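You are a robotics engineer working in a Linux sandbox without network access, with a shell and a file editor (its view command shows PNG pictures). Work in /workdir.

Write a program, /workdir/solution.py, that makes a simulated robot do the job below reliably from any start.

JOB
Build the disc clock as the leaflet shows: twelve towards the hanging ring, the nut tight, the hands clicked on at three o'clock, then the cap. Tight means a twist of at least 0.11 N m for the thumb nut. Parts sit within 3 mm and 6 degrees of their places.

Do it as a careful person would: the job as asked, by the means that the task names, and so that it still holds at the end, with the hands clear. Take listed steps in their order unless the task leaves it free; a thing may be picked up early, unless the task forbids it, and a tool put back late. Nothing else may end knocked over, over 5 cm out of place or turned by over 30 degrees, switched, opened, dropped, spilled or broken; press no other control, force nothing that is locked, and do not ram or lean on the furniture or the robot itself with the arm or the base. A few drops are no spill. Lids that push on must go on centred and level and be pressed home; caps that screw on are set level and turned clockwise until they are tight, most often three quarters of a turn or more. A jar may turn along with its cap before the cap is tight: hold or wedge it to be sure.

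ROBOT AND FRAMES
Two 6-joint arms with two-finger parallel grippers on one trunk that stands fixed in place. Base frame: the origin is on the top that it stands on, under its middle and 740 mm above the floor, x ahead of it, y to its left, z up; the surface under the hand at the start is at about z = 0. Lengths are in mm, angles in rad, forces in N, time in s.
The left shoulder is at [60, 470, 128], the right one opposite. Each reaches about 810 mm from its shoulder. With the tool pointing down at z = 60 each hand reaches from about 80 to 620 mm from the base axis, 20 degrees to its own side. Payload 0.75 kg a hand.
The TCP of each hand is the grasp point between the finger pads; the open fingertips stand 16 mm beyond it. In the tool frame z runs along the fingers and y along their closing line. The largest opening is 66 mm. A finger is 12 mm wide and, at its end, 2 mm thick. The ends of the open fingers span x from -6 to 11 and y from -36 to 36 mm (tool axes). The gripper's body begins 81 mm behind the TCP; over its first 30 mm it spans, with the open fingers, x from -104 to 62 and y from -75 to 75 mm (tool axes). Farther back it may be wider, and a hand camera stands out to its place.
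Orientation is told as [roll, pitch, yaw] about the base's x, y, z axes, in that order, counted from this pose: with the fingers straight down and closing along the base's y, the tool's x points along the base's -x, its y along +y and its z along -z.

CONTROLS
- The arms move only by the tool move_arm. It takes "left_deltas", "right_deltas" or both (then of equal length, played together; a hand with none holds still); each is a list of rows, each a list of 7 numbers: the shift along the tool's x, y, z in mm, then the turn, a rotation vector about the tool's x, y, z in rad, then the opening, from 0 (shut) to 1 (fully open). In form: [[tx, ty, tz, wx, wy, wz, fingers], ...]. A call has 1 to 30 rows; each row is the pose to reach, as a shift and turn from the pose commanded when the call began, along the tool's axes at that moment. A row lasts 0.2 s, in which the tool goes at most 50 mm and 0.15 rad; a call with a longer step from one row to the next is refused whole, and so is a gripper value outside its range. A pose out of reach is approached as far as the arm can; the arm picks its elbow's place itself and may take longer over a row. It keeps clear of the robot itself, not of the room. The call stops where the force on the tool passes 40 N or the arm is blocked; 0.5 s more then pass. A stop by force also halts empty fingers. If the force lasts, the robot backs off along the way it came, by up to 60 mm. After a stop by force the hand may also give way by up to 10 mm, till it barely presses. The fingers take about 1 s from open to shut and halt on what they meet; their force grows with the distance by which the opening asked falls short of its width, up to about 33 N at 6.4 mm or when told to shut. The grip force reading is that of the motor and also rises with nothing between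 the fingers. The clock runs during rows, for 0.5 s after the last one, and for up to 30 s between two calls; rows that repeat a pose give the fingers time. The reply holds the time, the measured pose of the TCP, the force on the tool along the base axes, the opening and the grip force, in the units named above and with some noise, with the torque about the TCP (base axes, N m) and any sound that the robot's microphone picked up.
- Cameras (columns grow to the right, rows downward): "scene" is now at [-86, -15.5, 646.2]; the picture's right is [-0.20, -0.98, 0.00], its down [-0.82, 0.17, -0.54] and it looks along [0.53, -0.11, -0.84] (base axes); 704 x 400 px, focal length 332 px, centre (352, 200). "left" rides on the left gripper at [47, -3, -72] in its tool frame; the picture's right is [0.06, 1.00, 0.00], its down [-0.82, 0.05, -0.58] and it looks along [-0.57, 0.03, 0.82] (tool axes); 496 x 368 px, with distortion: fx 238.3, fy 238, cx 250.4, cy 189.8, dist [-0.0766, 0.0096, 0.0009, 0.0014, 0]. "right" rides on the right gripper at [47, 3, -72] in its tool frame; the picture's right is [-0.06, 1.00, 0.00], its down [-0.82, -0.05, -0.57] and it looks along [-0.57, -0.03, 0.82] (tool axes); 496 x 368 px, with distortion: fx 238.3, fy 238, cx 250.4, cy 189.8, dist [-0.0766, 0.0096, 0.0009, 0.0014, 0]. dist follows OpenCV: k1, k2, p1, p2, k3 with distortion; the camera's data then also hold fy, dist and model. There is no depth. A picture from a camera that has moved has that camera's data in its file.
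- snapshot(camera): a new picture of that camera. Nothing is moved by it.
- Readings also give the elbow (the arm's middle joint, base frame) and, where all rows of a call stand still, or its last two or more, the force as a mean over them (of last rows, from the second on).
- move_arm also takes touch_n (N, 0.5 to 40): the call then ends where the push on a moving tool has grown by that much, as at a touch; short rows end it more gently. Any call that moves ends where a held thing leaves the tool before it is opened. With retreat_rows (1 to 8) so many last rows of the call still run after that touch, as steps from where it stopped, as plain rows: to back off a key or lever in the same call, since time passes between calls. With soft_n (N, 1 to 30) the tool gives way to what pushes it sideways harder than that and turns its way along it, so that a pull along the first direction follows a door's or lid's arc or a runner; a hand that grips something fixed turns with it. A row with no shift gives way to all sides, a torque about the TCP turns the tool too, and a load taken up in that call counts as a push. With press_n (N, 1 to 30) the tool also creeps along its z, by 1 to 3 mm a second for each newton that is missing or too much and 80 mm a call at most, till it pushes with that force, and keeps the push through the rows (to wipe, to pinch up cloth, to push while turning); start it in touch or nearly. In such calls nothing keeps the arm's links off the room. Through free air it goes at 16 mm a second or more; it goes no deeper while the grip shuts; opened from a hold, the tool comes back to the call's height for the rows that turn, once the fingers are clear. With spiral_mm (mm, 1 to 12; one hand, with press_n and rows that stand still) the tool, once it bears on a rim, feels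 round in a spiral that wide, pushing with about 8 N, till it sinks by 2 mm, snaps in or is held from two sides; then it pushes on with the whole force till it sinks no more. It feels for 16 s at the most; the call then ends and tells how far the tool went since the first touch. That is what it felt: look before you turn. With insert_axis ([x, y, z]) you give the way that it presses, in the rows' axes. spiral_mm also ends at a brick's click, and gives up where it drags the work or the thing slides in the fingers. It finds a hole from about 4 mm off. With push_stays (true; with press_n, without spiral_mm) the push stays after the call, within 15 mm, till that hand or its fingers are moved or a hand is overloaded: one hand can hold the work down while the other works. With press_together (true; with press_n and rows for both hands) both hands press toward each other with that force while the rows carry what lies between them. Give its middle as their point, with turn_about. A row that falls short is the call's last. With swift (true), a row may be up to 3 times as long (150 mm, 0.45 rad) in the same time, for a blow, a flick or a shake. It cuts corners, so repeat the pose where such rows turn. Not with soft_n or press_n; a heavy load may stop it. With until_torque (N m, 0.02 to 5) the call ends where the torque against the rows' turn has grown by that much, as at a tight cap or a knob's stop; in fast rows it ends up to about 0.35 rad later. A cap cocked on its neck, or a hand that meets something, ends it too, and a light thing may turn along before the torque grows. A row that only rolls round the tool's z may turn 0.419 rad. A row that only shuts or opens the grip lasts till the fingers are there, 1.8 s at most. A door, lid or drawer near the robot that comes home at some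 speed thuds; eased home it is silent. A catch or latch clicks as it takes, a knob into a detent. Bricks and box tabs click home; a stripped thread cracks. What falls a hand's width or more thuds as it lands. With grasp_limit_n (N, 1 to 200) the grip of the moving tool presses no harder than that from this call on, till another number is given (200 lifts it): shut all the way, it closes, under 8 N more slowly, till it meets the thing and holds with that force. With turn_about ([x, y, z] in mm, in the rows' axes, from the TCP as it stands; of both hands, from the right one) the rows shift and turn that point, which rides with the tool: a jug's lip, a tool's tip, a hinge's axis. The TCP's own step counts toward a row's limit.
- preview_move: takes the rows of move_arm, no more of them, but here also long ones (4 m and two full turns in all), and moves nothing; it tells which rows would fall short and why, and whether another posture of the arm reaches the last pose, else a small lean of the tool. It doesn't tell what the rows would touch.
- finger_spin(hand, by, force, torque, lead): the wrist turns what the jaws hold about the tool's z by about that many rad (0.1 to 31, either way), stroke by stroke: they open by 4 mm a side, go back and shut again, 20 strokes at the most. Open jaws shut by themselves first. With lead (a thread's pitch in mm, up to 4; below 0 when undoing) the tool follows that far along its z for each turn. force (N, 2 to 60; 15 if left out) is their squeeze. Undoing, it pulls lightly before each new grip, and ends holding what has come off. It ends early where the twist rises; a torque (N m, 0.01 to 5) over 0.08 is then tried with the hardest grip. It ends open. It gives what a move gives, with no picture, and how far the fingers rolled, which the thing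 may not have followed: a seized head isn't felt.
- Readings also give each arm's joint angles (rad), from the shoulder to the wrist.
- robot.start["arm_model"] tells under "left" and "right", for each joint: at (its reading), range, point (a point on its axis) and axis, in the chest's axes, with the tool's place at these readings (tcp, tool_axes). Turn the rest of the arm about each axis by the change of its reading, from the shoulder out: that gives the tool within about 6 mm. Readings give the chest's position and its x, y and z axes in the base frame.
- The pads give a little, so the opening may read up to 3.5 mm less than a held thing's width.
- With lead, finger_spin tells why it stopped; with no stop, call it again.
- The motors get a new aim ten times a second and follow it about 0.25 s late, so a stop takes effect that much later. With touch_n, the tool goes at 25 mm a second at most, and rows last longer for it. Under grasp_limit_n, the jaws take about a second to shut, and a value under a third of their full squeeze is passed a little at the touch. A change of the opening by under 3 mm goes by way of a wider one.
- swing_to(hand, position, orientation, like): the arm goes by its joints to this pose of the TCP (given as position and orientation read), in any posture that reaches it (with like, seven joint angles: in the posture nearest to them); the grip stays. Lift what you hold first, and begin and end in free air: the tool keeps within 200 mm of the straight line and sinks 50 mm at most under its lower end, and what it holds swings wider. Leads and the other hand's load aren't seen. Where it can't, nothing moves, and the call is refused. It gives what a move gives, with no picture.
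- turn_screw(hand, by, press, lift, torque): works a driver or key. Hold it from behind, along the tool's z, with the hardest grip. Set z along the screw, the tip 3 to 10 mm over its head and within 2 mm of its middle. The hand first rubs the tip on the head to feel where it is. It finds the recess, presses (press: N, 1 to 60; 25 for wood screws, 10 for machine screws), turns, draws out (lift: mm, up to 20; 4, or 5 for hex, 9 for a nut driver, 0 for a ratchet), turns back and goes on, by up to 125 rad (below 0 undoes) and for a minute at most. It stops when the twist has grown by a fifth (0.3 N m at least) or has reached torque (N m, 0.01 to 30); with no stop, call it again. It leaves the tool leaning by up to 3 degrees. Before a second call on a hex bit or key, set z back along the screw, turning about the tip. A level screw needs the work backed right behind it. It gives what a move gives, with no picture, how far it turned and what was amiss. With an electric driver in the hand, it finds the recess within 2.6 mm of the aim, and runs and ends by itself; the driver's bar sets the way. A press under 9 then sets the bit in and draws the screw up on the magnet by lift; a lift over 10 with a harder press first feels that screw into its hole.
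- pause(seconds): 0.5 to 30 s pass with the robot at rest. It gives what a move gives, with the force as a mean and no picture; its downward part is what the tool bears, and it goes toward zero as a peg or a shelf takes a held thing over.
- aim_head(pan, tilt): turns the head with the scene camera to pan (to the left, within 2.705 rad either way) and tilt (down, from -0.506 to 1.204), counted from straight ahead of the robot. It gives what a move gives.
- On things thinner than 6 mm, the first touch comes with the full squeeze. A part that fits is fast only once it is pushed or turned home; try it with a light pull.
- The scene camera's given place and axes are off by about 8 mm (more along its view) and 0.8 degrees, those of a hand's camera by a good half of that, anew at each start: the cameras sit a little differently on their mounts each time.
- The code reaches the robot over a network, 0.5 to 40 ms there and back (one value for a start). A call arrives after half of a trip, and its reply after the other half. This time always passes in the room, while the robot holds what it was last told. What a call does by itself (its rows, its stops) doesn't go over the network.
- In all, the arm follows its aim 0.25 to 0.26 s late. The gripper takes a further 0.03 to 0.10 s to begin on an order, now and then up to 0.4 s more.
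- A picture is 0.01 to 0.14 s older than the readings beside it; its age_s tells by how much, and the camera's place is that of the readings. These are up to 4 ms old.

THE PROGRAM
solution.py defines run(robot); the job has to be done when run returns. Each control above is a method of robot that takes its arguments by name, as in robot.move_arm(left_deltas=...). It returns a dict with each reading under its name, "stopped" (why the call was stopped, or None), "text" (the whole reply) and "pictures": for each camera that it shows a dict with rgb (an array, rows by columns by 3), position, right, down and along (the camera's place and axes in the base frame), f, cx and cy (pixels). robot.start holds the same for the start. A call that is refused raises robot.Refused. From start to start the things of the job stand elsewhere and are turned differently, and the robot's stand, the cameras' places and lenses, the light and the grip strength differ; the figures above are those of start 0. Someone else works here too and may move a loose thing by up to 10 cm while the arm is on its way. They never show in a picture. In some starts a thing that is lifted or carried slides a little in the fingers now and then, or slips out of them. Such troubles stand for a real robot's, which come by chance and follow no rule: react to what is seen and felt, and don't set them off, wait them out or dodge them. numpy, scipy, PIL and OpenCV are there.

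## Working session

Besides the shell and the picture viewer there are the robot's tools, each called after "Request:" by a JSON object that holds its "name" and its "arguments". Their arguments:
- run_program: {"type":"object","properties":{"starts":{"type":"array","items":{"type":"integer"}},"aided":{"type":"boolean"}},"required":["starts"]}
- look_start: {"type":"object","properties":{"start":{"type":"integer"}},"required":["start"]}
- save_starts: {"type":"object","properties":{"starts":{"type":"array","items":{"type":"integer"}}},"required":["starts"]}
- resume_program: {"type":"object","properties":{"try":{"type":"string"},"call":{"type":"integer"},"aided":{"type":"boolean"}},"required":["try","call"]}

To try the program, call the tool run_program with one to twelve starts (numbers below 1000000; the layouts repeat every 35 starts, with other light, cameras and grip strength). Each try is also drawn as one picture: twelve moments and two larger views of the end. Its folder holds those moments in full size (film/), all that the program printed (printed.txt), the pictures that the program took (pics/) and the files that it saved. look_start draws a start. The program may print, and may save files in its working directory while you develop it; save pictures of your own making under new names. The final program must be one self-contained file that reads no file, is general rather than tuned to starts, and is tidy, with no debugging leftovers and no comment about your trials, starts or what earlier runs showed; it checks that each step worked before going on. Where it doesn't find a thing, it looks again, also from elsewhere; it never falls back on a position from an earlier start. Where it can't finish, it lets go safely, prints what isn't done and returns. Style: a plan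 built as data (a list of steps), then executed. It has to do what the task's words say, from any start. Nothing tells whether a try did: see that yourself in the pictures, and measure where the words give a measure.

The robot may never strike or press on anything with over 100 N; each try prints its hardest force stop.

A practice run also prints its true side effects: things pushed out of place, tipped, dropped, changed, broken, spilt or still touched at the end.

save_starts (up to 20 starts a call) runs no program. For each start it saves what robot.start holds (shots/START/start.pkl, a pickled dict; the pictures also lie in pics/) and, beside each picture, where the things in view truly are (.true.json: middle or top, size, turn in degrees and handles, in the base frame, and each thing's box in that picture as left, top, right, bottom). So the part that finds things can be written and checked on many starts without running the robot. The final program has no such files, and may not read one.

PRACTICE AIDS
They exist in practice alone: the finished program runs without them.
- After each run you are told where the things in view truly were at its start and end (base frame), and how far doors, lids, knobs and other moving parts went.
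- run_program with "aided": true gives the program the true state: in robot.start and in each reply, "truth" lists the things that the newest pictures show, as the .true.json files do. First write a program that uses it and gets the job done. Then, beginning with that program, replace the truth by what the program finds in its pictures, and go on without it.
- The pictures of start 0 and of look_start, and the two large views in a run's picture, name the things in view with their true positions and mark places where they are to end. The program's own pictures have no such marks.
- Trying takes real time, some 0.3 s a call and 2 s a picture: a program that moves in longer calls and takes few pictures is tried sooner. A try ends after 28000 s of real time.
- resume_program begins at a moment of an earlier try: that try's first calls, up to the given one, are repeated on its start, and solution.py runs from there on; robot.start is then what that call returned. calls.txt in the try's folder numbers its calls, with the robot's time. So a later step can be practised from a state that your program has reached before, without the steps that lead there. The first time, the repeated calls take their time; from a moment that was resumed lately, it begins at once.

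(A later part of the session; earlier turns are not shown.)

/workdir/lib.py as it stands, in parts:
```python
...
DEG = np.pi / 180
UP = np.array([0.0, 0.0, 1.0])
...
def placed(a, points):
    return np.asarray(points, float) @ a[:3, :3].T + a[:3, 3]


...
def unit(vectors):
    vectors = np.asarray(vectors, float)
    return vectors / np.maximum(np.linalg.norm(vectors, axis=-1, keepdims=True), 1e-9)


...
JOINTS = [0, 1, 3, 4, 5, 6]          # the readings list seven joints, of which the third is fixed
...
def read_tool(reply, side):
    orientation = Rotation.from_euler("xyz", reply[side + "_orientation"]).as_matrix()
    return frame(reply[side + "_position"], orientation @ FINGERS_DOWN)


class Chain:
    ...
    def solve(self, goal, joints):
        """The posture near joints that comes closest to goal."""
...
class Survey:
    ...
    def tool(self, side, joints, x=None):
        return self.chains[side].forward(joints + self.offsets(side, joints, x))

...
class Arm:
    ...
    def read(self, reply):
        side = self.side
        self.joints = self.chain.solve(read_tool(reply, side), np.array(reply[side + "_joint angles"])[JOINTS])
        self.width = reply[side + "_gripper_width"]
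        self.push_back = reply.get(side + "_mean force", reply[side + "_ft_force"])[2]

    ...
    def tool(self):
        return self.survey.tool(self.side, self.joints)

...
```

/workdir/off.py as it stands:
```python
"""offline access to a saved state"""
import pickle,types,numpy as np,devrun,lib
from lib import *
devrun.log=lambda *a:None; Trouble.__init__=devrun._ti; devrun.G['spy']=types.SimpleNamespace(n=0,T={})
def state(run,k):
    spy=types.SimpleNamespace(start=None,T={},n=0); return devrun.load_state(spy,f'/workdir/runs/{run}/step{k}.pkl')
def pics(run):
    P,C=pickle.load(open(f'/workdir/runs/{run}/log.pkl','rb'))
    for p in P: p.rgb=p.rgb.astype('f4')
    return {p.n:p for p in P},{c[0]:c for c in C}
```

```bash
cd /workdir && cat > tr.py <<'EOF'
from off import *
import re,sys
for run in sys.argv[1:]:
    P,C=pics(run); L=open(f'runs/{run}/log.txt').read().split('\n'); b=state(run,15 if '047' in run else 9)
    for i,l in enumerate(L):
        if 'tip_over headroom' in l:
            j=max(k for k in range(i) if 'come_down' in L[k]); n=int(L[j].split()[0]); r=C[n][3]
            J=b.survey.chains['right'].solve(read_tool(r,'right'),np.array(r['right_joint angles'])[JOINTS]); T=b.survey.tool('right',J)
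            if abs(T[2,1])<0.4: continue
            nx=next(p for k,p in sorted(P.items()) if k>n+6 and p.fits); k=next(int(x.split()[0]) for x in L[i:] if 'study_fallen' in x); f=P[k].fits[-1][1]
            hub=placed(T,[3,0,18]); back=-unit(T[:3,2]*[1,1,0]); d=placed(f,4*UP)-hub
            print(run,n,f"roll {np.arcsin(abs(T[2,1]))/DEG:.0f} pitch {np.arcsin(T[2,0])/DEG:.0f} hubz {hub[2]:.1f} | moved back {d@back:.1f} along {d@f[:3,0]:.1f} face.back {f[:3,2]@back:.2f} up {f[2,2]:.2f}",[round(C[m][3]['right_gripper_width']) for m in range(n,n+3)], 'z',[round(placed(read_tool(C[m][3],'right'),[3,0,16])[2],1) for m in range(n,n+4)])
EOF
python3 tr.py 047_start150 047_start167 046_start50 2>&1 | cut -c1-200
```

```text
047_start150 474 roll 47 pitch 0 hubz 19.2 | moved back -3.8 along 2.7 face.back -1.00 up 0.01 [7, 24, 24] z [np.float64(32.2), np.float64(32.6), np.float64(35.4), np.float64(54.4)]
047_start150 500 roll 47 pitch -0 hubz 24.0 | moved back 7.5 along 3.0 face.back -1.00 up -0.00 [7, 22, 24] z [np.float64(36.9), np.float64(42.6), np.float64(45.7), np.float64(64.8)]
047_start150 558 roll 47 pitch 0 hubz 21.7 | moved back 8.7 along 1.1 face.back -1.00 up 0.02 [7, 22, 23] z [np.float64(34.7), np.float64(40.4), np.float64(43.9), np.float64(63.6)]
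047_start150 605 roll 47 pitch 0 hubz 19.7 | moved back -4.4 along 1.2 face.back -1.00 up 0.03 [8, 22, 24] z [np.float64(32.6), np.float64(38.2), np.float64(41.9), np.float64(62.3)]
047_start150 633 roll 47 pitch 0 hubz 19.2 | moved back 17.8 along 0.6 face.back 0.02 up 0.99 [7, 22, 23] z [np.float64(32.1), np.float64(36.9), np.float64(40.0), np.float64(59.4)]
047_start167 510 roll 47 pitch -1 hubz 17.9 | moved back 14.6 along 2.1 face.back -0.01 up -1.00 [7, 22, 23] z [np.float64(17.8), np.float64(22.0), np.float64(25.4), np.float64(44.4)]
046_start50 235 roll 45 pitch 0 hubz 16.9 | moved back 10.6 along 3.6 face.back 0.01 up 1.00 [8, 19, 19] z [np.float64(11.1), np.float64(11.0), np.float64(23.9), np.float64(106.4)]
046_start50 317 roll 45 pitch -1 hubz 6.3 | moved back 7.6 along -0.8 face.back -0.04 up 0.97 [8, 18, 19] z [np.float64(11.3), np.float64(12.3), np.float64(28.3), np.float64(110.7)]
046_start50 462 roll 45 pitch -0 hubz 16.7 | moved back 8.3 along 1.1 face.back 0.01 up 1.00 [8, 19, 19] z [np.float64(13.5), np.float64(13.6), np.float64(28.2), np.float64(108.6)]
046_start50 528 roll 45 pitch -0 hubz 15.3 | moved back 9.8 along 2.0 face.back -0.04 up 0.99 [8, 19, 19] z [np.float64(11.2), np.float64(11.8), np.float64(27.2), np.float64(112.8)]
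046_start50 577 roll 45 pitch -0 hubz 17.3 | moved back -2.1 along -4.2 face.back -0.98 up -0.13 [8, 19, 19] z [np.float64(13.0), np.float64(13.1), np.float64(27.9), np.float64(112.6)]
046_start50 603 roll 45 pitch 0 hubz 16.5 | moved back 10.2 along -1.8 face.back -0.01 up 0.98 [8, 19, 19] z [np.float64(12.2), np.float64(12.4), np.float64(27.6), np.float64(111.5)]
046_start50 709 roll 45 pitch 1 hubz 21.6 | moved back -13.6 along 0.4 face.back -0.02 up -1.00 [8, 19, 19] z [np.float64(28.7), np.float64(29.5), np.float64(44.8), np.float64(112.0)]
046_start50 765 roll 45 pitch 0 hubz 17.1 | moved back 3.9 along 2.2 face.back -1.00 up -0.03 [8, 18, 19] z [np.float64(22.4), np.float64(26.5), np.float64(41.4), np.float64(107.7)]
046_start50 792 roll 45 pitch -1 hubz 17.1 | moved back -3.8 along -0.6 face.back -1.00 up 0.01 [8, 19, 19] z [np.float64(22.5), np.float64(22.9), np.float64(38.7), np.float64(107.6)]
046_start50 819 roll 45 pitch -1 hubz 17.1 | moved back -5.4 along 1.7 face.back -1.00 up -0.03 [8, 19, 19] z [np.float64(22.3), np.float64(22.3), np.float64(37.0), np.float64(83.8)]
046_start50 850 roll 45 pitch -1 hubz 16.8 | moved back 6.3 along -2.0 face.back 0.03 up 1.00 [8, 19, 19] z [np.float64(22.1), np.float64(22.4), np.float64(38.4), np.float64(106.6)]
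```

```bash
cd /workdir && ls && wc -l src/*.py
```

```text
__pycache__
an1.py
an2.py
an20.py
an21.py
an3.py
an4.py
an5.py
an6.py
an7.py
an8.py
an9.py
build.py
dbg.py
dev.py
dev_stub.py
devrun.py
e1.py
e2.py
e3.py
e4.py
endv.py
ex1.py
ex2.py
ex3.py
ex4.py
ex5.py
ex6.py
ex7.py
ex8.py
grid.py
holds.py
k1.py
kin.py
lg.py
lib.py
mont.py
mont2.py
off.py
pics
pv.py
runs
shots
solution.py
src
start0
sub.py
t1.py
t10.py
t11.py
t12.py
t13.py
t14.py
t2.py
t3.py
t30.py
t4.py
t5.py
t6.py
t7.py
t8.py
t9.py
tab.py
tc.py
tcd.py
th.py
ti.py
tj.py
tl.py
tl2.py
tmp
tp.py
tr.py
tt.py
tt2.py
tt3.py
tt4.py
tt5.py
tw.py
v.py
vis.py
x.py
yaws.py
z.py
   146 src/a_geometry.py
   384 src/b_picture.py
   218 src/c_survey.py
   212 src/d_arm.py
   120 src/e_parts.py
   165 src/f_room.py
   273 src/g_scout.py
   526 src/h_builder.py
    54 src/i_plan.py
  2098 total
```

```bash
cd /workdir && cat src/h_builder.py
```

```text
# ---------------------------------------------------------------- the work

EASY_REACH = 548.0                   # from the right shoulder to the plaque's middle
HELD_UP = 3.0                        # the force reading above which a part that is lowered has met something
NUT_STROKE = 2.35                    # the wrist rolls from minus this to plus this
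CLICK_FORCES = 3, 5, 7, 10, 13
TRIAL_TWISTS = 0.2, 0.2, 0.18, 0.17  # N m, well over the 0.11 that count as tight
LIGHT_SQUEEZE = 16                   # N
POCKET_NECK = 16.5                   # below this height the movement is past the pocket's bevelled rim


class Builder(Scout):
    """Fetches and mounts the parts."""

    def __init__(self, robot):
        super().__init__(robot)
        self.offered = set()         # the parts that have left the hand at the clock
        self.origin = None           # where the part in hand was taken
        self.missed = []             # where the tool has just failed to take a part
        self.doubts = []             # what could not be made sure of

    def draw_plaque_near(self):
        """Pulls the plaque by its pocket towards the right arm, if that could hardly reach it."""
        plaque, shoulder = self.room.plaque, self.arms["right"].chain.shoulder
        way = (shoulder - plaque[:3, 3]) * [1, 1, 0]
        if length(way) < EASY_REACH + 8:
            return
        arm, shift = self.use("left"), unit(way) * min(length(way) - EASY_REACH, 44)
        start = min((level_frame(plaque[:3, 3], np.arctan2(way[1], way[0])) @ grip(15.5, side) for side in (-90, 90)),
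                    key=lambda tool: self.room.strain(arm, tool))
        arm.opening = 20
        self.travel(arm, shifted(start, 15 * UP))
        for stretch in (0, length(shift) + 15, length(shift) + 8):
            arm.go(shifted(start, unit(way) * stretch), 5)
        self.survey.reset("plaque", shifted(plaque, shift), 8, 8 * DEG)
        self.let_go(arm)
        arm.opening = FULL_OPENING
        self.view(arm, self.room.plaque[:3, 3], 130, back=35)
        if apart(self.room.plaque[:3, 3], shoulder) > EASY_REACH + 25:
            raise Trouble("the plaque is too far from the right arm")

    # ------------------------------------------------------------ taking parts

    def upright(self, part, place):
        """The frame by which the hand goes. A round part that leans is taken from straight above."""
        if part.period and 3.5 * DEG < lean(place) < 25 * DEG:
            return place
        return level_frame(placed(place, UP * part.height / 2) - UP * part.height / 2, heading(place))

    def dip(self, part, tool):
        """How far the fingertips would reach into what lies under them."""
        tips = placed(tool, [[x, y * part.width / 2, FINGER_END] for x in (-3, 10) for y in (-1.4, -1, 1, 1.4)])
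        return max(0, (self.room.ground(tips) + 0.3 - tips[:, 2]).max())

    def grasp(self, part, place, grip):
        """The tool's frame for this grip. For a round part that lies flat, the fingertips stay above the ground."""
        tool = self.upright(part, place) @ grip
        flat = not part.period and place[2, 3] < self.room.ground(place[:3, 3]) + 4
        return shifted(tool, UP * self.dip(part, tool) * flat)

    def misses(self, tool):
        """How often the tool, turned about like this, has just failed to take a part."""
        return sum(length(difference(tool, each)[3:]) < 0.4 for each in self.missed)

    def leaning_strain(self, arm, tool):
        """How awkward it is to bring the tool down to this frame, in which its body may hang low."""
        strain = max(self.room.strain(arm, each) for each in (tool, raised(tool, CARRY)))
        return strain + 4 * max(0, 12 - self.room.headroom(tool))

    def choose_grip(self, arm, part, place, picture):
        """The grip that has room at the fingertips and suits the arm both here and at the clock.

        Beside something tall the hand may lean. A grip that has missed is shunned.
        """
        room = self.room
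        beside = [[x, side * (part.width / 2 + y), FINGER_END - 2]
                  for x in range(-5, 13, 2) for y in range(4, 15, 2) for side in (-1, 1)]

        def cost(grip):
            tool, end = self.grasp(part, place, grip), room.seat(part) @ grip
            total = room.strain(arm, tool) + room.strain(arm, shifted(tool, 25 * UP)) + 80 * lean(grip)
            total += 12 * self.misses(tool)
            total += 8 * max(0, self.dip(part, self.upright(part, place) @ grip) - 2.5)
            if part.period > np.pi:
                total += room.strain(arm, end) + room.strain(arm, raised(end, CARRY))
                total += 8 * abs(np.sin(tool_yaw(grip))) * (part is not DIAL)
            else:
                total += 150 * picture.clutter(placed(tool, beside))
            if not part.period and lean(place) > 10 * DEG:
                total += 300 * (place[:3, 2] @ tool[:3, 1] / np.sin(lean(place))) ** 2
            return total

        best = min(part.grips, key=cost)
        if cost(best) > 25:
            best = min([best] + [pitched(grip, angle * DEG) for grip in part.grips for angle in (-18, 18)], key=cost)
        if cost(best) == np.inf:
            raise Trouble(f"the {part.name} is out of reach")
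        return best

    def pick_up(self, arm, part, place, picture):
        """Takes the part that the picture shows at about this place, and lifts it a little."""
        arm.opening = min(part.width + 15, FULL_OPENING)
        for _ in range(2):
            rough, grip = place, self.choose_grip(arm, part, place, picture)
            tool = self.grasp(part, rough, grip)
            self.missed.append(tool)
            self.travel(arm, tool @ frame((0, 0, -part.height - 12)))
            self.missed.pop()
            place = self.locate(part, self.look(arm), rough, 3, seen=True)
            if place is None:
                raise Trouble(f"the {part.name} is no longer where it was seen")
            if not part.period:
                place = turned(place, heading(rough) - heading(place))
            if length(place[:3, 2] - rough[:3, 2]) < 0.2:
                break
        self.seize(arm, part, place, self.grasp(part, place, grip), part.width)
        self.check_hold(arm, arm.look(), first=True)

    def seize(self, arm, part, place, tool, width):
        """Comes down to the tool's frame, shuts the fingers on the part, which is so wide there, and lifts it."""
        self.missed.append(tool)
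        arm.come_down(tool, part.height + 4)
        held = inverse(arm.tool) @ place
        held[1, 3] = (inverse(tool) @ place)[1, 3]
        arm.grip(0)
        self.survey.loosen("board", [1, 1, 0.5 * DEG])
        if abs(arm.width + 1 - width) > 3.5:
            raise Trouble(f"the fingers did not get hold of the {part.name}")
        arm.load, arm.held, arm.span, self.origin, self.missed = part, held, width, place, []
        arm.go(tool @ frame((0, 0, -14)), 4)

    def check_hold(self, arm, picture, first=False):
        """Finds in the picture where the load sits in the fingers. After the first time it can only have slid."""
        part, mount, pinch = arm.load, self.survey.mount(arm.side), frame((PAD_MIDDLE, 0, FINGER_END - 3))

        def slid(sinks, pitches=(0,), yaws=(0,)):
            return [pinch @ frame(sink * UP, turn((0, pitch * DEG, yaw * DEG))) @ inverse(pinch) @ arm.held
                    for sink in sinks for pitch in pitches for yaw in (yaws if part.period > np.pi else (0,))]

        self.check_width(arm)
        fit = part.shape.fit(picture, mount, slid([0], yaws=range(-9, 10, 3)), (3, 8) if first else (0, 0),
                             [1.2 if first else 0.35, 0.5, 1.0, 0.015, 0.03, 0.05])
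        if fit.quality < 0.7:
            groups = [slid([sink], pitches) for sink in range(-2, 12, 2) for pitches in ([0], range(-30, 31, 5))]
            groups += [slid([sink], yaws=range(-44, 45, 2)) for sink in (0, 3) if part.period > np.pi]
            other = max((part.shape.fit(picture, mount, guesses, (3, 4), [0.8, 0.6, 1.0, 0.015, 0.06, 0.05])
                         for guesses in groups), key=lambda each: each.merit)
            fit = other if other.quality > max(0.6, fit.quality + 0.2) else fit
        if fit.quality < 0.4:
            raise Trouble(f"the {part.name} does not show in the fingers")
        arm.held = fit.frame
        if lean(arm.held) > (12 if part.period else 7) * DEG:
            raise Trouble(f"the {part.name} does not sit straight in the fingers")

    def carries(self, arm):
        """Tells whether the hand has a load. If that has slipped out, the spot is noted."""
        if arm.load and arm.width < arm.span - 5:
            self.note_parting(arm, arm.tool)
        return arm.load is not None

    def note_parting(self, arm, tool):
        lying = tool @ arm.held
        spot = lying[:3, 3] * [1, 1, 0]
        if apart(spot, self.room.plaque[:3, 3]) > 45:
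            self.offered.discard(arm.load)
        self.last_spots[arm.load] = spot
        self.laid[arm.load], arm.load = level_frame(spot + self.room.ground(spot) * UP, heading(lying)), None

    def check_width(self, arm):
        part = arm.load
        if not self.carries(arm):
            raise Trouble(f"the {part.name} slipped out of the fingers")

    def lay_down(self, arm, stance=None):
        """Puts the load on a free, flat spot near where it was taken.

        stance is the tool's frame over such a spot, if the tool is to lean; any heading will then do.
        Leaning fingers draw back level, so that they do not lift what rests against them.
        """
        part, room, home = arm.load, self.room, self.origin[:3, 3]
        if apart(home, room.plaque[:3, 3]) < PLAQUE_HALF:
            home = np.array(OPEN_SPACE[arm.side])
        picture = self.view(arm, home, CARRY, roll=arm.joints[5])
        self.check_width(arm)
        middle, best = placed(arm.tool @ arm.held, UP * part.height / 2), (np.inf, None)
        if stance is None:
            above = max(arm.tool[2, 3] - middle[2] + part.height / 2, FINGER_END) + 0.5
            stances = [frame(np.r_[arm.tool[:2, 3] - middle[:2], above], arm.tool[:3, :3])]
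            hover = part.extent * np.sin(lean(arm.held)) + 8
        else:
            stances, hover = [level_frame((0, 0, 0), yaw * DEG) @ stance for yaw in range(0, 360, 30)], 12
        disc = at_height(np.vstack([circle(radius, 16)[0] for radius in np.linspace(3, part.extent + 12, 6)]), 0)
        for shift in np.vstack([at_height(circle(distance, 12)[0], 0) for distance in (10, 35, 60, 85, 120)]):
            spot = middle * [1, 1, 0] + shift
            ground = room.ground(spot + disc)
            if np.ptp(ground) == 0 and ground[0] <= BOARD_TOP and room.may_lie(spot + disc).all():
                spot = spot + ground[0] * UP
                cost = 200 * picture.clutter(spot + disc) + length(shift) / 20 + 4 * (ground[0] == 0)
                for tool in (shifted(each, spot) for each in stances):
                    if cost < best[0]:
                        best = min(best, (cost + self.leaning_strain(arm, tool), tool), key=lambda each: each[0])
        if best[1] is None:
            raise Trouble(f"there is no free spot for the {part.name}")
        self.travel(arm, shifted(best[1], (hover + 8) * UP))
        self.check_width(arm)
        arm.come_down(best[1], hover)
        self.note_parting(arm, best[1])
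        if stance is not None:
            arm.grip(arm.width + 16)
            arm.go(shifted(arm.tool, -28 * arm.tool[:3, 2] * [1, 1, 0.15]), 5)
        self.let_go(arm)

    def fetch(self, arm, part):
        """Finds the part and takes it. A hand of the clock that may have fallen is first brought face up."""
        sight = None if part in self.last_spots else self.find(arm, part)
        if part.fallen and (sight is None or sight[0][2, 3] < part.rest - 3):
            sight = None
            self.bring_face_up(arm, part)
        self.pick_up(arm, part, *(sight or self.find(arm, part)))

    def bring_face_up(self, arm, part):
        for _ in range(6):
            place = self.find_fallen(arm, part)
            if place is None:
                return
            if place[2, 2] > 0.7:
                self.laid[part] = place
                return
            self.tip_over(arm, part, place)
        raise Trouble(f"the {part.name} does not come to lie face up")

    def tip_over(self, arm, part, place):
        """Takes a fallen hand by its hub and lays it down so far turned about its blade that it tips to its next face.

        From its side it comes face up; from its face, where the hand has room to lean, it comes to its side.
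        """
        hub = level_frame(placed(place, UP * part.height / 2), heading(place))
        if lean(place) > 45 * DEG:
            width, sense = part.height, np.sign(hub[:3, 1] @ place[:3, 2])
            moves = [(grip(2, degrees), sense * 47, 0) for degrees in (0, 180)]
        else:
            width = part.width
            moves = [(pitched(grip(-0.5, 90 * side), slant * DEG), side * (slant + 50), 28 - slant)
                     for side in (-1, 1) for slant in (28, 22, 0)]

        def cost(move):
            return move[2] + self.leaning_strain(arm, hub @ move[0]) + 30 * self.misses(hub @ move[0])

        hold, degrees, _ = min(moves, key=cost)
        arm.opening = width + 12
        self.travel(arm, hub @ hold @ frame((0, 0, -part.height - 12)))
        self.look(arm)
        self.seize(arm, part, place, hub @ hold, width)
        self.lay_down(arm, frame(9 * UP, turn((degrees * DEG, 0, 0))) @ hold)

    def let_go(self, arm):
        """Stops pressing, opens the fingers a little and lifts them."""
        arm.load = None
        if abs(arm.push_back) > HELD_UP:
            arm.push(0)
        if arm.opening == 0:
            arm.grip(arm.width + 11)
        arm.go(shifted(arm.tool, 18 * UP), 5)

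    def recover(self):
        """After trouble: lays down what is carried and lifts the hands."""
        for arm in self.arms.values():
            if self.carries(arm):
                self.lay_down(arm)
            elif arm.tool[2, 3] < CARRY - 20:
                self.let_go(arm)

    def clear_hands(self):
        for arm in self.arms.values():
            self.park(arm)

    # ------------------------------------------------------------ mounting parts

    def mount(self, part, finish=None):
        """Fetches the part, puts it on the clock and checks that it is there. finish is done before letting go."""
        arm = self.use(part.hand)
        place, picture = self.inspect(arm, part) if part in self.offered else (None, None)
        if not self.is_placed(part, place):
            if place is None:
                self.fetch(arm, part)
            else:
                self.pick_up(arm, part, place, picture)
            self.put_on(arm, part)
            if finish:
                finish(self, arm)
            self.let_go(arm)
            place, _ = self.inspect(arm, part)
        if not self.is_placed(part, place):
            raise Trouble(f"the {part.name} is not in its place")
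        self.secure(arm, part)
        self.room.built.add(part)

    def is_placed(self, part, place):
        if place is None:
            return False
        off = inverse(self.room.seat(part)) @ place
        return (length(off[:2, 3]) < 5 and off[2, 3] < part.slack and lean(off) < 6 * DEG
                and abs(heading(off)) < 5.5 * DEG)

    def put_on(self, arm, part):
        """Carries the load to the clock and lowers it into its place."""
        def goal(height, spin):
            return shifted(turned(self.room.seat(part), spin), UP * (height - part.seat)) @ inverse(arm.held)

        def strain(spin):
            return sum(self.room.strain(arm, raised(goal(part.seat, spin), height), -NUT_STROKE * (part is NUT))
                       for height in (0, CARRY))

        def posture(height):
            return arm.reach(goal(min(height, part.entry - 1), spin), above=max(height - part.entry + 1, 0))

        spin = min(np.arange(0, 2 * np.pi - 0.01, part.period or 15 * DEG), key=strain)
        self.offered.add(part)
        self.last_spots[part] = self.room.plaque[:3, 3]
        for _ in range(5):
            self.travel(arm, raised(goal(part.entry + 12, spin), CARRY - 14))
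            picture = self.look(arm)
            self.check_hold(arm, picture)
            if "plaque" in picture.landmarks and apart(arm.tool[:3, 3], goal(0, spin)[:3, 3]) < 9:
                arm.follow(arm.line(goal(part.entry + 12, spin), 8, arm.joints), trust=0)
                arm.land(posture(part.entry + 4), arm.held[:3, 3], 0.6, 6)
                if self.is_as_believed(arm):
                    break
        else:
            raise Trouble(f"the {part.name} cannot be brought over its place")
        self.survey.loosen("plaque", [2, 2, 2 * DEG])
        if part is NUT:
            arm.grip(0, LIGHT_SQUEEZE)
        self.lower(arm, part, posture)
        arm.load = None

    def is_as_believed(self, arm):
        """Looks whether the load has slid or the plaque has shifted."""
        before = inverse(self.room.plaque) @ arm.tool @ arm.held
        self.check_hold(arm, self.look(arm))
        change = difference(before, inverse(self.room.plaque) @ arm.tool @ arm.held)
        return length(change[:2]) < 1.3 and abs(change[2]) < 2.5 and length(change[3:]) < 3 * DEG

    def lower(self, arm, part, posture):
        """Goes down step by step through the postures, and wiggles where the load is held up."""
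        level, snaps, wiggles = part.entry + 4, self.link.snaps, [1.5, 2.2, 3.0, 3.0]
        ground = PLAQUE_TOP if part is MOVEMENT else part.seat
        floor = max(part.seat, ground + FINGER_END - arm.held[2, 3]) + 7 * (part is NUT)
        gate = POCKET_NECK if part is MOVEMENT else floor + 3.5
        while level > floor - 14:
            self.check_width(arm)
            spot, held_up = placed(arm.tool, arm.held[:3, 3]), arm.push_back > HELD_UP
            if spot[2] < (gate if held_up or self.link.snaps > snaps else floor + 1.2):
                if not part.clicks or self.click_home(arm, snaps, CLICK_FORCES[:2 if wiggles else None]):
                    return
                if part is MOVEMENT and spot[2] < floor + 2:
                    return
                if spot[2] < floor + 1.2 and self.click_home(arm, snaps, CLICK_FORCES[2:]):
                    return
                arm.push(3)
                spot, held_up = placed(arm.tool, arm.held[:3, 3]), True
            if not held_up:
                arm.creep(posture(level - part.step) - posture(level))
                level -= part.step
            elif wiggles and spot[2] > floor - 6:
                arm.wiggle(spot - self.room.plaque[:3, 3], wiggles.pop(0))
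            else:
                break
        raise Trouble(f"the {part.name} does not go on")

    def click_home(self, arm, snaps, forces=CLICK_FORCES):
        """Presses till more than so many snaps were heard, and no harder: that could lever the movement out."""
        for force in forces:
            if self.link.snaps == snaps:
                arm.push(force)
        return self.link.snaps > snaps

    def secure(self, arm, part):
        """Sees to it that, by ear, all fits up to this part's hold. The movement is pressed home through the dial."""
        def missing():
            return sum(each.clicks for each in parts) - len(self.doubts) - self.link.snaps + self.link.pops

        parts = {*self.room.built, part}
        base = DIAL if DIAL in parts else part
        for top in (base, part if part.clicks else base) * 2:
            if missing() <= 0:
                return
            self.press_on(arm, top)
            if not self.is_placed(part, self.inspect(arm, part)[0]):
                raise Trouble(f"the {part.name} is not in its place")
        self.doubts += [f"a click is missing at or under the {part.name}, though it was pressed"] * missing()

    def press_on(self, arm, part):
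        """Presses with the fingertips on a part of the clock, to both sides of the spindle and clear of the blades."""
        top, snaps = DIAL_FACE if part is DIAL else part.seat + part.height, self.link.snaps
        tool = min((self.room.plaque @ grip(top, degrees) for degrees in range(45, 360, 90)),
                   key=lambda each: self.room.strain(arm, each))
        arm.opening = part.straddle
        self.travel(arm, raised(tool, CARRY - 6))
        arm.come_down(tool, CARRY - 12 - tool[2, 3])
        self.click_home(arm, snaps)
        self.let_go(arm)

    def seat_dial(self, side=DIAL.hand):
        """Sees to it that the dial lies flat round the spacer's collar, with twelve towards the ring.

        The hand of this side takes the first look.
        """
        for _ in range(8):
            arm = self.use(side)
            dial = self.see_dial(arm)
            off = (self.room.plaque - dial)[:3, 3] * [1, 1, 0]
            flat = lean(dial) < 1.3 * DEG and length(off) < 1.8
            if flat and abs(wrapped(heading(dial) - heading(self.room.seat(DIAL)))) < 2.0 * DEG:
                return
            if side != DIAL.hand:
                side = DIAL.hand
                continue
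            if flat:
                self.turn_dial(arm, dial)
            else:
                self.shift_dial(arm, dial, off)
            self.survey.loosen("plaque", [2, 2, 1 * DEG])
        raise Trouble("the dial does not come to lie flat and straight")

    def see_dial(self, arm):
        dial, _ = self.inspect(arm, DIAL)
        if dial is None:
            raise Trouble("the dial does not show on the clock")
        return dial

    def shift_dial(self, arm, dial, off):
        """Pushes the dial by its rim till its hole drops over the collar. On the collar it lies aslant."""
        way = unit(off - 40 * dial[:3, 2] * [1, 1, 0])
        rim = level_frame((dial[:3, 3] - DIAL_RADIUS * way) * [1, 1, 0], np.arctan2(way[1], way[0]))
        faces = [(rim @ grip(31, degrees, np.array([-depth, 0, 0]), along), penalty) for degrees, along, depth, penalty
                 in ((180, 0, 9.2, 0), (0, 0, 2.8, 2), (90, 3.5, 4, 4), (-90, 3.5, 4, 4))]
        touch = min(faces, key=lambda face: self.room.strain(arm, face[0]) + face[1])[0]
        arm.opening = 0
        self.travel(arm, shifted(touch, -7 * way))
        arm.go(shifted(touch, (length(off) + 1.2) * way), 1.5)
        arm.go(shifted(touch, -7 * way), 4)

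    def turn_dial(self, arm, dial):
        """Shuts the fingers where a stud belongs, which brings it there."""
        straight = level_frame(dial[:3, 3] * [1, 1, 0] + DIAL.seat * UP, heading(self.room.seat(DIAL)))
        tool = min((straight @ grip(5, 90 * k + side, stud) for k, stud in enumerate(STUDS) for side in (0, 180)),
                   key=lambda each: self.room.strain(arm, each))
        arm.opening = DIAL.width + 12 + 2 * length(placed(dial, STUDS[0]) - placed(straight, STUDS[0]))
        self.travel(arm, shifted(tool, 20 * UP))
        arm.come_down(tool, 12)
        arm.grip(0, LIGHT_SQUEEZE)
        self.let_go(arm)

    # ------------------------------------------------------------ the nut

    def take_nut(self, arm, roll, along, tips, squeeze):
        """Grips the nut on its thread, with the wrist at this roll and the fingertips at this height."""
        def goal():
            return arm.frame_at(self.room.plaque[:3, 3] + UP * (tips + FINGER_END), roll) @ frame((-along, 0, 0))

        self.survey.loosen("plaque", [1.5, 1.5, 2 * DEG])
        if arm.opening == 0:
            arm.push(0)
            arm.grip(NUT.width + 11)
            arm.roll(roll - arm.joints[5])
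            self.look(arm)
            arm.go(goal(), 2)
        else:
            arm.opening = NUT.width + 15
            self.travel(arm, shifted(goal(), 22 * UP))
            self.look(arm)
            arm.come_down(goal(), 14)
        arm.grip(0, squeeze)
        if arm.width < NUT.width / 2:
            self.room.built.discard(NUT)
        if abs(arm.width + 1 - NUT.width) > 2.5:
            raise Trouble("the fingers did not get hold of the nut")

    def turn_nut(self, arm):
        """One stroke, pressing so that the plaque stays put. Tells whether the nut resisted."""
        arm.push(3)
        return bool(arm.roll(NUT_STROKE - arm.joints[5], 0.25, until_torque=0.06))

    def twist_nut(self, arm, torque):
        """A slow stroke with the hardest grip. Tells whether the nut, and not the washer, has borne this torque."""
        self.let_go(arm)
        self.secure(arm, NUT)
        self.take_nut(arm, -0.3, 3.0, 44.0, FULL_SQUEEZE)
        arm.push(3)
        stopped = arm.roll(0.6, 0.03, until_torque=torque)
        return "torque" in str(stopped) and arm.tool[2, 3] - FINGER_END > NUT.seat + 1

    def tighten_nut(self):
        """Runs the nut down with a light grip, which does not lever the movement out, and tries it twice over."""
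        arm = self.use(NUT.hand)
        if NUT not in self.room.built:
            self.mount(NUT, Builder.turn_nut)
        for _ in range(14):
            self.take_nut(arm, -NUT_STROKE, 0.5, 45.0, LIGHT_SQUEEZE)
            borne = 0
            for torque in TRIAL_TWISTS if self.turn_nut(arm) else ():
                borne += self.twist_nut(arm, torque)
                if borne == 2:
                    self.let_go(arm)
                    self.secure(arm, NUT)
                    return
        raise Trouble("the nut does not get tight")

    def keep_dial_straight(self):
        """If the nut has dragged the dial round, it is slackened, the dial is set right and it is tightened again."""
        arm = self.use(NUT.hand)
        for _ in range(3):
            skew = wrapped(heading(self.see_dial(arm)) - heading(self.room.plaque))
            if abs(skew) < 4.5 * DEG:
                self.room.skew = skew / 2
                return
            self.take_nut(arm, 1.0, 2.0, 43.5, FULL_SQUEEZE)
            arm.push(3)
            arm.roll(-2.0, 0.08)
            self.let_go(arm)
            self.seat_dial()
            self.tighten_nut()
        raise Trouble("the dial turns with the nut")
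```

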